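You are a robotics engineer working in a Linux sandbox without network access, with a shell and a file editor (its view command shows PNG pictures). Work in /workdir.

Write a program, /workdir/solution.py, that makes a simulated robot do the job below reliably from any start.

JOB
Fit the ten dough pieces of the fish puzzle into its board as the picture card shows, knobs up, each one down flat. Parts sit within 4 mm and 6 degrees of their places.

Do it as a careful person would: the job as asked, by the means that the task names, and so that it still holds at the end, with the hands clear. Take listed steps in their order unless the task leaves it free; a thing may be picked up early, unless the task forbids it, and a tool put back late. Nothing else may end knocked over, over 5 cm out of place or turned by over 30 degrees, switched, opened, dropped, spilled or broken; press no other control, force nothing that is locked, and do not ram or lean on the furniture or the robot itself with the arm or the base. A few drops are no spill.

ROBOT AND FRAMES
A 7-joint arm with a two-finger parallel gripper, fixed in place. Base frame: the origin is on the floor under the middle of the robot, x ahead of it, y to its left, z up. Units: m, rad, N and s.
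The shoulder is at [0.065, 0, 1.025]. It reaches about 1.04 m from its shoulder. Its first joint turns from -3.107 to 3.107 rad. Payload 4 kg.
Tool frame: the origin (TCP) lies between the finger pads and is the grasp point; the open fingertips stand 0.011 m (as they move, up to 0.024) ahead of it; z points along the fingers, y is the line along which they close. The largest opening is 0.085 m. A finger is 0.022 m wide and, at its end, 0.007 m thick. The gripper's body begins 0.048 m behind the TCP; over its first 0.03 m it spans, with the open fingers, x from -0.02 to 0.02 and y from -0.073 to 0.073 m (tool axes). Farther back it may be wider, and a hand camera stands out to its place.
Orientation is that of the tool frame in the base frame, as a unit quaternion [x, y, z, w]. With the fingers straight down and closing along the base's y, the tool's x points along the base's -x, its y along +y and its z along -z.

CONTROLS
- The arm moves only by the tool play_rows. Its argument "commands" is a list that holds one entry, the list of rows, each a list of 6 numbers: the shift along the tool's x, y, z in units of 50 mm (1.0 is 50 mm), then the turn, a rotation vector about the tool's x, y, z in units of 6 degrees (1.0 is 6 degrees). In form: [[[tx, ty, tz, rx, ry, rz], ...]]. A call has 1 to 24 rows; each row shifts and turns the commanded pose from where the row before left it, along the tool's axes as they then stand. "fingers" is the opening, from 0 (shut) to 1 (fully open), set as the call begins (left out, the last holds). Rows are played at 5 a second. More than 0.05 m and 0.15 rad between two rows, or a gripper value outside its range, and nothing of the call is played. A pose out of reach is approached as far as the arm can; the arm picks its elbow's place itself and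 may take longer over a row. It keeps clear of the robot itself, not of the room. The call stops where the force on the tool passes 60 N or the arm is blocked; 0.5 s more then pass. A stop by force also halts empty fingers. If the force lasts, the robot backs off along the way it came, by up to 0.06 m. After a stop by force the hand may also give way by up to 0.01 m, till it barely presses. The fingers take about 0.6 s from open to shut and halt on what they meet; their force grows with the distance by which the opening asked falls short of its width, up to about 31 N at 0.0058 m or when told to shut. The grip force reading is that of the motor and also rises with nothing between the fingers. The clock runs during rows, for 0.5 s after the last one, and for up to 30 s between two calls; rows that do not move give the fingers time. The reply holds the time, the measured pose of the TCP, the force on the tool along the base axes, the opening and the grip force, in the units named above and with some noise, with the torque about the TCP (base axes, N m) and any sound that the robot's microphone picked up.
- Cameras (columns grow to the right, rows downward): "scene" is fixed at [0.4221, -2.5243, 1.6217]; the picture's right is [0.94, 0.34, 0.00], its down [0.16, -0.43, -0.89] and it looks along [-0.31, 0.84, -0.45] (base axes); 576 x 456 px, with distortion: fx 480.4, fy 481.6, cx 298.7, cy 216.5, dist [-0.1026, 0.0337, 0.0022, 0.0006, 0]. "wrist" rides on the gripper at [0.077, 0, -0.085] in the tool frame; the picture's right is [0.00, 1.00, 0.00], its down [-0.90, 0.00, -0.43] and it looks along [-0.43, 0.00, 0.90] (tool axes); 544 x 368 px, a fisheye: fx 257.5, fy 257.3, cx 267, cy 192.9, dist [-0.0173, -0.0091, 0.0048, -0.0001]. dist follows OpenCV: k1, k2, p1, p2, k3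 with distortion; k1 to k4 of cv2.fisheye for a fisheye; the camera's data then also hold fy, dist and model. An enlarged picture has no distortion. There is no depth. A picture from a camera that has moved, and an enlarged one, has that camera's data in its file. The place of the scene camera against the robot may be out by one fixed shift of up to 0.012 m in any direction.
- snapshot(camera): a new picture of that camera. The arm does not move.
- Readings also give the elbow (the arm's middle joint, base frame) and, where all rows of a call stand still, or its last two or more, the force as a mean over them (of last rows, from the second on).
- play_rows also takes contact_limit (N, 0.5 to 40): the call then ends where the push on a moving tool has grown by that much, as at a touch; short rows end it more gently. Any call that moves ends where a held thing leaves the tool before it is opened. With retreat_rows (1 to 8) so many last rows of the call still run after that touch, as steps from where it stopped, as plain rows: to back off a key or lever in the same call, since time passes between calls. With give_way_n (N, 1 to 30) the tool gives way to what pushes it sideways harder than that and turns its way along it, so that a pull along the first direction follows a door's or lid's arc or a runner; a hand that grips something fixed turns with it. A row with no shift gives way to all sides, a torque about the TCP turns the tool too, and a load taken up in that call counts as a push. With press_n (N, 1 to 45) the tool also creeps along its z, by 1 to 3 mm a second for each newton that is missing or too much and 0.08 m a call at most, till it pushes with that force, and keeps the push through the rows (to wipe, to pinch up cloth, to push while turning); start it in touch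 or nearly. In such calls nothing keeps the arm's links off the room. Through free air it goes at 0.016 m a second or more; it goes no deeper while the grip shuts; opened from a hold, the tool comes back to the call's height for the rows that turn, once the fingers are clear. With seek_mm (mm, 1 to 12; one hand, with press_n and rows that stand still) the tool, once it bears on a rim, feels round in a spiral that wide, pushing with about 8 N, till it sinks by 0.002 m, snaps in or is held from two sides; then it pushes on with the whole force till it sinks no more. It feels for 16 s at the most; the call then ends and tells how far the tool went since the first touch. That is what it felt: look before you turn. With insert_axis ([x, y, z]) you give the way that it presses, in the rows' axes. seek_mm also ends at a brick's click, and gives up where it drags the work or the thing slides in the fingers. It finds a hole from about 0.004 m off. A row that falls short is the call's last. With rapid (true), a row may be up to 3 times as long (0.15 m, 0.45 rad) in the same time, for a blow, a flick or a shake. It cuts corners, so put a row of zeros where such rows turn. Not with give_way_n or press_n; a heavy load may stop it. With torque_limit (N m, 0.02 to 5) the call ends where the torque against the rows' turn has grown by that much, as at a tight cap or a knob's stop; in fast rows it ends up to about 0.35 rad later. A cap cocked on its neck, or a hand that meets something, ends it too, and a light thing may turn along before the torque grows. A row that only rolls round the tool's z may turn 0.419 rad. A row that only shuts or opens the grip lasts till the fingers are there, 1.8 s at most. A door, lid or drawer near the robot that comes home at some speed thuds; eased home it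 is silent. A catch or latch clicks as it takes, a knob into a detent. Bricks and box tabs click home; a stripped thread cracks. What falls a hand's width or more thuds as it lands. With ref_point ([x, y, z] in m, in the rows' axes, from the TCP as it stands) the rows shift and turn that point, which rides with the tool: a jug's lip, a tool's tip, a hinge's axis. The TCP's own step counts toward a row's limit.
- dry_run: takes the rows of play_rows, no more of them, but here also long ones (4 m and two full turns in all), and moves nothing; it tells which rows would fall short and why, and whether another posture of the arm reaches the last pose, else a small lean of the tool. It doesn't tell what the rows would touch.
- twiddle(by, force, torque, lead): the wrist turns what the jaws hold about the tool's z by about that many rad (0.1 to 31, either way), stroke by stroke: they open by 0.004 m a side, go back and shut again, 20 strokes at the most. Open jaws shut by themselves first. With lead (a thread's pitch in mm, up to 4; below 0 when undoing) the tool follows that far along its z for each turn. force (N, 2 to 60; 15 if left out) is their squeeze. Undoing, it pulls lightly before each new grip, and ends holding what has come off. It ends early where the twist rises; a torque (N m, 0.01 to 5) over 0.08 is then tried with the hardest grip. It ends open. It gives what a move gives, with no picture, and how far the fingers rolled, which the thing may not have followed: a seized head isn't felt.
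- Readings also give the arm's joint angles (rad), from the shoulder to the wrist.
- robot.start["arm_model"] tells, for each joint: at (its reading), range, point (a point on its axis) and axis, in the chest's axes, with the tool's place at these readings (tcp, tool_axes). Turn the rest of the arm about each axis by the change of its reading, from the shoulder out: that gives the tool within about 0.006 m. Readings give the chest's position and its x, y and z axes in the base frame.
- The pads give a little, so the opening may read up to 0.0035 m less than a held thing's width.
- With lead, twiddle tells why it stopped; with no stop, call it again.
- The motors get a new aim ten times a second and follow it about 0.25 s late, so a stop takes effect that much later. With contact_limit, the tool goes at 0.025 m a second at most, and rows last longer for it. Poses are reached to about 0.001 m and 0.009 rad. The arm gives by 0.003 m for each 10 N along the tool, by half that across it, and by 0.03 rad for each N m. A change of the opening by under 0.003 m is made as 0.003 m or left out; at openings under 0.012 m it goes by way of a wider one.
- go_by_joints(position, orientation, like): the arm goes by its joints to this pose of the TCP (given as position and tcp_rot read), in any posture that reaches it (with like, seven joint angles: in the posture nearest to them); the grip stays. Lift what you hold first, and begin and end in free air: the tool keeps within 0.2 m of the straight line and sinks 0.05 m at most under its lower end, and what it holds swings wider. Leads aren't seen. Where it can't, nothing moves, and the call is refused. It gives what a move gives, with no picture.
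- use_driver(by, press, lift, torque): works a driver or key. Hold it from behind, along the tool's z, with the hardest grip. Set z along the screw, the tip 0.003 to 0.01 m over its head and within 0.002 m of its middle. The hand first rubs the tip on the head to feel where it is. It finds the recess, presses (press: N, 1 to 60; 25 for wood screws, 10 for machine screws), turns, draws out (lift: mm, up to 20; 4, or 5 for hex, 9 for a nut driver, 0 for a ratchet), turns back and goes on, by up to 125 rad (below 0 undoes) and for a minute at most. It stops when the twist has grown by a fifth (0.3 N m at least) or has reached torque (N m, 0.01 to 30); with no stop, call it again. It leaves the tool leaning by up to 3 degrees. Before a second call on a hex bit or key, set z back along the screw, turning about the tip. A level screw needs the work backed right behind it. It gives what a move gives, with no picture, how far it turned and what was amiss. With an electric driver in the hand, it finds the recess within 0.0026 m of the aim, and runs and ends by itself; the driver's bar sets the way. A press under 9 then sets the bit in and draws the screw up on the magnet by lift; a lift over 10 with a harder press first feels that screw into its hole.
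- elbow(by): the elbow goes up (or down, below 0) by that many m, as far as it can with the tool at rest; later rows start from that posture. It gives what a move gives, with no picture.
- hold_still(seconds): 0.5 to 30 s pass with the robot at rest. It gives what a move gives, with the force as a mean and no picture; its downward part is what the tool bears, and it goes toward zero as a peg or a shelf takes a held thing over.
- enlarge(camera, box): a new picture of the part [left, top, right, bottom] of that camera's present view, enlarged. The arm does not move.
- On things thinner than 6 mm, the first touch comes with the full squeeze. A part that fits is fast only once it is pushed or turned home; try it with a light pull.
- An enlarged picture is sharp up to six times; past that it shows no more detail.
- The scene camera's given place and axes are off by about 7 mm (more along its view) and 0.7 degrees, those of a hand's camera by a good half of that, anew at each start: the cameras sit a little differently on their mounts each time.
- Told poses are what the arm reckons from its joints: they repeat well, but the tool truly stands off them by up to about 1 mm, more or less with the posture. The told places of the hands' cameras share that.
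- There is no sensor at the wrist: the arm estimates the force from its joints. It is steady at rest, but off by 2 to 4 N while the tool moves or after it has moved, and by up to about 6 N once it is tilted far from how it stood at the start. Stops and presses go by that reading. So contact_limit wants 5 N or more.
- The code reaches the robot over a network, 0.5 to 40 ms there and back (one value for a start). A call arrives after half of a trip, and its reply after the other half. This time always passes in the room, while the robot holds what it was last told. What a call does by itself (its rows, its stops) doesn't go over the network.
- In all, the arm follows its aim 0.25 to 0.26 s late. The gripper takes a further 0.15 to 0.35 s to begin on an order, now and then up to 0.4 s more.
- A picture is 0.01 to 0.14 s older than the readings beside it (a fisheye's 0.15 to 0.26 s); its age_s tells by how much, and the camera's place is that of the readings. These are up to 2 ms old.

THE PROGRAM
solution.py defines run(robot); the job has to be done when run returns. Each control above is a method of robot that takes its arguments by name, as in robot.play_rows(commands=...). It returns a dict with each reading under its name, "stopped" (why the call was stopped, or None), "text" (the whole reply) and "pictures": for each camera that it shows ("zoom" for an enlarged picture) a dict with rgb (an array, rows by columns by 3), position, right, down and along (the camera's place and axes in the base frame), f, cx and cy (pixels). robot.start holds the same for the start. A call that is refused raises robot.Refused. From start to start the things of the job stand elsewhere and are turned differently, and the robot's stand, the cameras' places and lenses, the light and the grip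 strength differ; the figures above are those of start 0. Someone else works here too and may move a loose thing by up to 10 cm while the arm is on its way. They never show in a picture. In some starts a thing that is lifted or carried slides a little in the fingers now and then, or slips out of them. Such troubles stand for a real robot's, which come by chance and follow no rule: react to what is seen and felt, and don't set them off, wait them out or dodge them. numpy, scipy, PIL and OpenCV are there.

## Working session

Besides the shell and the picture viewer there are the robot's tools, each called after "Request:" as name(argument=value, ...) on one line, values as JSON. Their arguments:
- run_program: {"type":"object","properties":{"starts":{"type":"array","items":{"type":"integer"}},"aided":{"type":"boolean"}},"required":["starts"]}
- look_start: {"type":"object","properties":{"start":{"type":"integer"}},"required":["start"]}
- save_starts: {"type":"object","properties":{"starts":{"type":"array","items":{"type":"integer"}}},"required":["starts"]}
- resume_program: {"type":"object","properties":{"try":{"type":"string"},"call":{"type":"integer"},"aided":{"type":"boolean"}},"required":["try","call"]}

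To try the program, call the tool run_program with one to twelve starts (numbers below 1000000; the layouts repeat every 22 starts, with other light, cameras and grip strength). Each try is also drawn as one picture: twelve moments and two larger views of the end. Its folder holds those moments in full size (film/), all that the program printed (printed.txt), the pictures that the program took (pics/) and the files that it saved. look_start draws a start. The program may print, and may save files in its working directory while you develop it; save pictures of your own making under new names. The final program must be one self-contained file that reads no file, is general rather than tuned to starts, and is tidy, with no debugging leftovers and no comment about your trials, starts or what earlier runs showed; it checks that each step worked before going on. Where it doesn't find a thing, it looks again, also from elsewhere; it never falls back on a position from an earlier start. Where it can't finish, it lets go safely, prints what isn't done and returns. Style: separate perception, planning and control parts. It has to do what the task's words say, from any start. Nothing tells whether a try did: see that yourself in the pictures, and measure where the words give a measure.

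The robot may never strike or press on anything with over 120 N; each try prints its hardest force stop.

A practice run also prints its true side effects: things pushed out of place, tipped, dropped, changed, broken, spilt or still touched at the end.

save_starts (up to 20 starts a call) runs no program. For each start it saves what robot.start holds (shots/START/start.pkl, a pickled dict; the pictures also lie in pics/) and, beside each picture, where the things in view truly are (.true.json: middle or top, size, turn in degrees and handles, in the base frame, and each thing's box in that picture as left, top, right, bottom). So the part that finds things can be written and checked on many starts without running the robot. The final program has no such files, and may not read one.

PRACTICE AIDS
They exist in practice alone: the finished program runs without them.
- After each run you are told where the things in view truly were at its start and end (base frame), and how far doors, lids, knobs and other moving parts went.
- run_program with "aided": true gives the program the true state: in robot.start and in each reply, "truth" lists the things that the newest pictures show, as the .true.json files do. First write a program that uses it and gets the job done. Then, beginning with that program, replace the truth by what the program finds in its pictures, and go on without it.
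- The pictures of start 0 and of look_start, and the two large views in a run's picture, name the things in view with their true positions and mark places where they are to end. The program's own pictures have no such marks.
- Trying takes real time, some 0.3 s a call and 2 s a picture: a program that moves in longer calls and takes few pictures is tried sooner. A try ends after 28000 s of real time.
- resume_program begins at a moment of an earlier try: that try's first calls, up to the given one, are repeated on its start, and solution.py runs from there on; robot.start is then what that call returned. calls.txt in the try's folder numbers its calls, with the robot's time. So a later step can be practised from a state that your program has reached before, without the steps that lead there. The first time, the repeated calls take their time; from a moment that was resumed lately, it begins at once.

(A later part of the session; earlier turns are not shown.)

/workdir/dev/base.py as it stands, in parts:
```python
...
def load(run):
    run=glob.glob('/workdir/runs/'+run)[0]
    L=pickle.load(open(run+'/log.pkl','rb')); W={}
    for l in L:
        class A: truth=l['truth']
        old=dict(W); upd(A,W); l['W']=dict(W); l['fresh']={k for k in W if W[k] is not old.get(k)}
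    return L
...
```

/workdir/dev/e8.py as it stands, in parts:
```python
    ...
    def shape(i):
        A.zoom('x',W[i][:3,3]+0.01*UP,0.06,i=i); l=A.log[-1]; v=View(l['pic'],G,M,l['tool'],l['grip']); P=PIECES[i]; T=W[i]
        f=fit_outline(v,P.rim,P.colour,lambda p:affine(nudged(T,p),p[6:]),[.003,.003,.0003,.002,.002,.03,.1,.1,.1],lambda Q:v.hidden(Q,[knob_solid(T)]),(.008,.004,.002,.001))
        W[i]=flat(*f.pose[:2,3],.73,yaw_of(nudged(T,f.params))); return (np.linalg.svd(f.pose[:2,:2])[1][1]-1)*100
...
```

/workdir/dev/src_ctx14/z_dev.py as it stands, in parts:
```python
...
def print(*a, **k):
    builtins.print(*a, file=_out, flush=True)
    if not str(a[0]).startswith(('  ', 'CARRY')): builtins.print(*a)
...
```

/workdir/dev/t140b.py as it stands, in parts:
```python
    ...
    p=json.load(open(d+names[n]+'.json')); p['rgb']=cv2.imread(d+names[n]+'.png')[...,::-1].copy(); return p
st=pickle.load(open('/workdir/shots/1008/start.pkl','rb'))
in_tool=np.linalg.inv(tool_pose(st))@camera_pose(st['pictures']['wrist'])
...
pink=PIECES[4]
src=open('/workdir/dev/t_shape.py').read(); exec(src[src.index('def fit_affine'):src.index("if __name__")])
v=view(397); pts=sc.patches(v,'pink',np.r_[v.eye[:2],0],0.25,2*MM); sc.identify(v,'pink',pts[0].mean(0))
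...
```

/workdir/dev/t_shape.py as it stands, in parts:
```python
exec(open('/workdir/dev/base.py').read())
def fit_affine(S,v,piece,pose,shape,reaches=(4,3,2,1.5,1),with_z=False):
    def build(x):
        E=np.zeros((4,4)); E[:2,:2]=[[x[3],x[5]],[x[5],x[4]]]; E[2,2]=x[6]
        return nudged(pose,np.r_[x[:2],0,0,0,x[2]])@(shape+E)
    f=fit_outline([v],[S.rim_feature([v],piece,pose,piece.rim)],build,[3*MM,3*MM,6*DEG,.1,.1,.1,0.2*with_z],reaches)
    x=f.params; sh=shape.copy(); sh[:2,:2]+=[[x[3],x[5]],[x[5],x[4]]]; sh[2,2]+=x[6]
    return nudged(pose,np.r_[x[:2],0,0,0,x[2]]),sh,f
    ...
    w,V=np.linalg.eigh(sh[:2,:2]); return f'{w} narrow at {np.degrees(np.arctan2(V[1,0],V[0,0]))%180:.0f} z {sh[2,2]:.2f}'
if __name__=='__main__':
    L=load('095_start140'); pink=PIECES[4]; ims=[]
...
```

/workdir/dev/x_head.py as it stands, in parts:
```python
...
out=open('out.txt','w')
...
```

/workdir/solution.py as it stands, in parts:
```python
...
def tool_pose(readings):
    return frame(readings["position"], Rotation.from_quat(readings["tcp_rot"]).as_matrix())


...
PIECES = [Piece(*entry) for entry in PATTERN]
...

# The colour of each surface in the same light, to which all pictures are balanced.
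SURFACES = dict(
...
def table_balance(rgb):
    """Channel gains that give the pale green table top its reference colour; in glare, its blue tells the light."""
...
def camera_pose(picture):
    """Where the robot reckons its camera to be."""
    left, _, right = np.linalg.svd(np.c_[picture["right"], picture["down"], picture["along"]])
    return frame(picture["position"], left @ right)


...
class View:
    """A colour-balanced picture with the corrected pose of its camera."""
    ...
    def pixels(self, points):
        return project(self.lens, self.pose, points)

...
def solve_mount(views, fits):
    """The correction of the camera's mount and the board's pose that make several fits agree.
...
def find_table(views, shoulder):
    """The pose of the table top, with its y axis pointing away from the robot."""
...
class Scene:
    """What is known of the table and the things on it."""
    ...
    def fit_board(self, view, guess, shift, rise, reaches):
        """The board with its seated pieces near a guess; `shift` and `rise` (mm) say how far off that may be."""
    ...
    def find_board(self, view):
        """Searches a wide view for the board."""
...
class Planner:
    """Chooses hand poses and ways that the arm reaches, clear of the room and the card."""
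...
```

View /tmp/v.png

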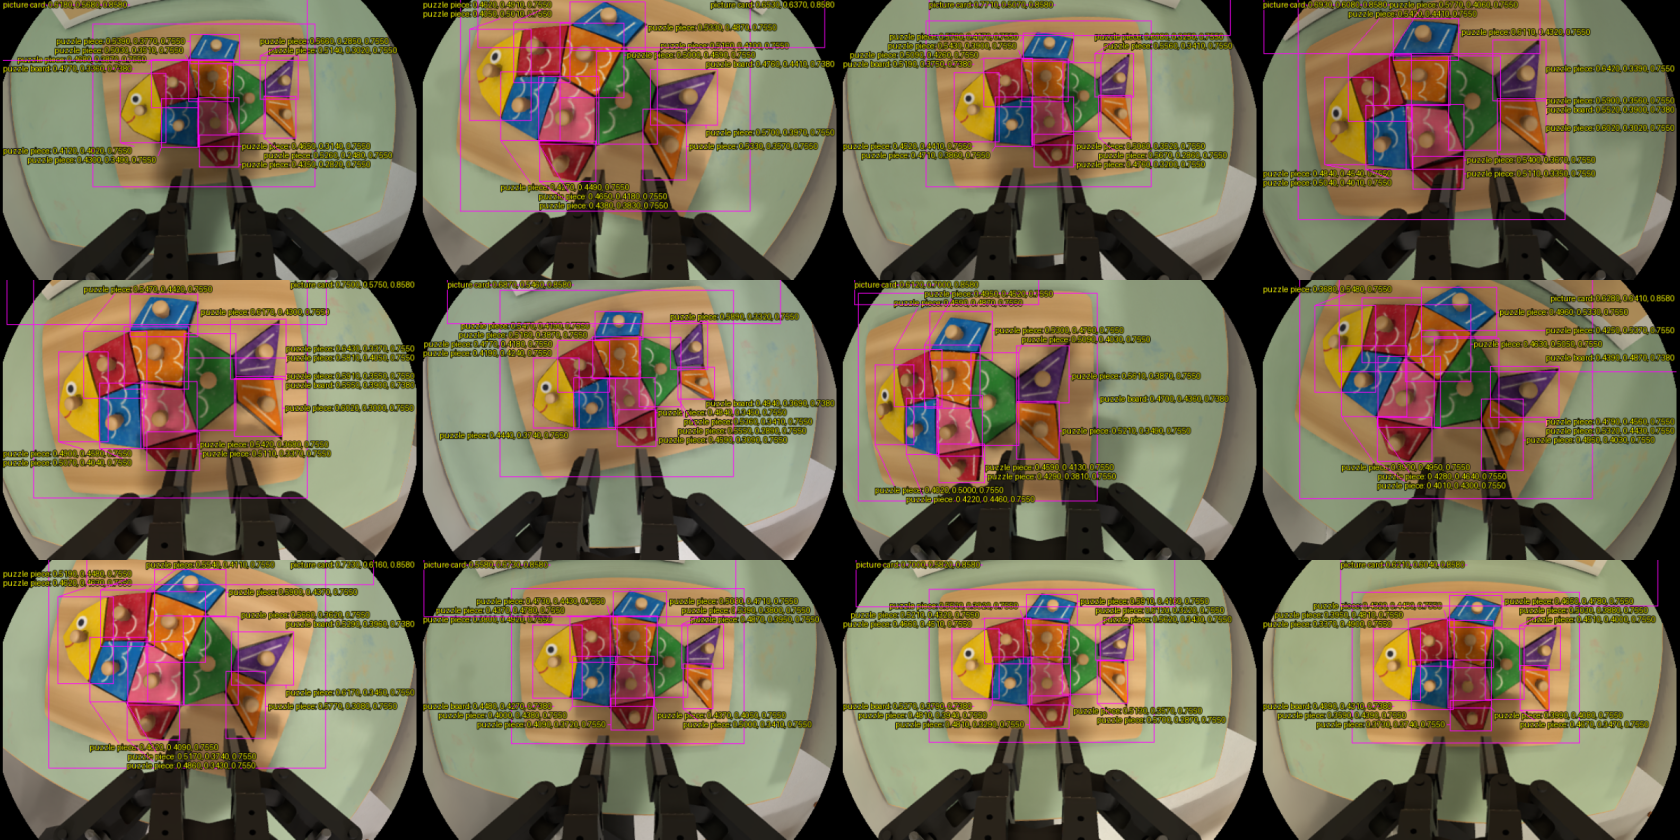

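```bash
cd /workdir && cat > dev/t_final_dents.py <<'E'
exec(open('/workdir/dev/base.py').read())
import json,os,io,contextlib
src=open('/workdir/dev/t_shape.py').read(); exec(src[src.index('def fit_affine'):src.index("if __name__")])
st=pickle.load(open('/workdir/shots/1008/start.pkl','rb'))
in_tool=np.linalg.inv(tool_pose(st))@camera_pose(st['pictures']['wrist'])
for s in range(148,160):
    d=f'/workdir/runs/098_start{s}/pics/'
    files=sorted((int(f.split('_')[0]),f[:-4]) for f in os.listdir(d) if f.endswith('.png') and 'scene' not in f); names=dict(files)
    def pic(n):
        p=json.load(open(d+names[n]+'.json')); p['rgb']=cv2.imread(d+names[n]+'.png')[...,::-1].copy(); return p
    wides=[n for n,f in files if 'wrist' in f]; zooms=[n for n,f in files if 'zoom' in f]
    first=[n for n in wides if n<zooms[0]][-2:]
    mount=np.eye(4); g=table_balance(pic(first[0])['rgb'])
    def view(n): p=pic(n); c=camera_pose(p); return View(p,g,c,mount,c@np.linalg.inv(in_tool),0.023)
    with contextlib.redirect_stdout(io.StringIO()):
        sc=Scene(); pl=Planner(st,sc,in_tool); vs=[view(n) for n in first]
        sc.table=find_table(vs,pl.shoulder); sc.find_board(vs[0]) or sc.find_board(vs[1])
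        vs=[view(n) for n in zooms[:6]]; mount,sc.board,mis=solve_mount(vs,[sc.fit_board(v,sc.board,10,6,(14,8,4,2,1)) for v in vs]); sc.height=sc.board[2,3]
        for p in PIECES: sc.seated[p]=p.place
        vs=[view(n) for n in zooms[-12:]]; out=[]
        for p in PIECES:
            P=sc.board@p.place
            fits=[fit_affine(sc,v,p,P,np.eye(4),(6,4,2,1)) for v in sorted(vs,key=lambda v:np.linalg.norm(v.pixels(P[:3,3])-np.array(v.rgb.shape[1::-1])/2))[:2]]
            _,sh,f=max(fits,key=lambda e:e[2].length); out.append('%d%s'%(round(100*(1-np.linalg.eigvalsh(sh[:2,:2])[0])),'' if f.support>0.65 else '?'))
    print(s,' '.join(out))
E
timeout 500 python dev/t_final_dents.py; cmp solution.py dev/final_098.py && echo final-in-place
```

```text
148 0 1 2 1 1 3 0 -1 8 2
149 -2 2 3 1 0 3 0 2 12 -2
150 -1 0 1 2 1 2 1 1 8 0
151 2 1 1 16 0 0 5 2 4 21
152 -1 0 2 1 0 0 4 1 9 4
153 -1 0 3 0 0 2 1 10 1 2
154 -1 0 2 -1 1 2 0 -2 8 2
155 -1 0 2 0 4 0 2 0 8 3
156 -2 1 2 1 1 0 1 1 5 1
157 -1 0 3 1 1 3 0 0 4 3
158 -2 -1 2 1 1 2 20 -1 6 -3
159 1 -1 1 0 1 2 8 1 3 2
final-in-place
```

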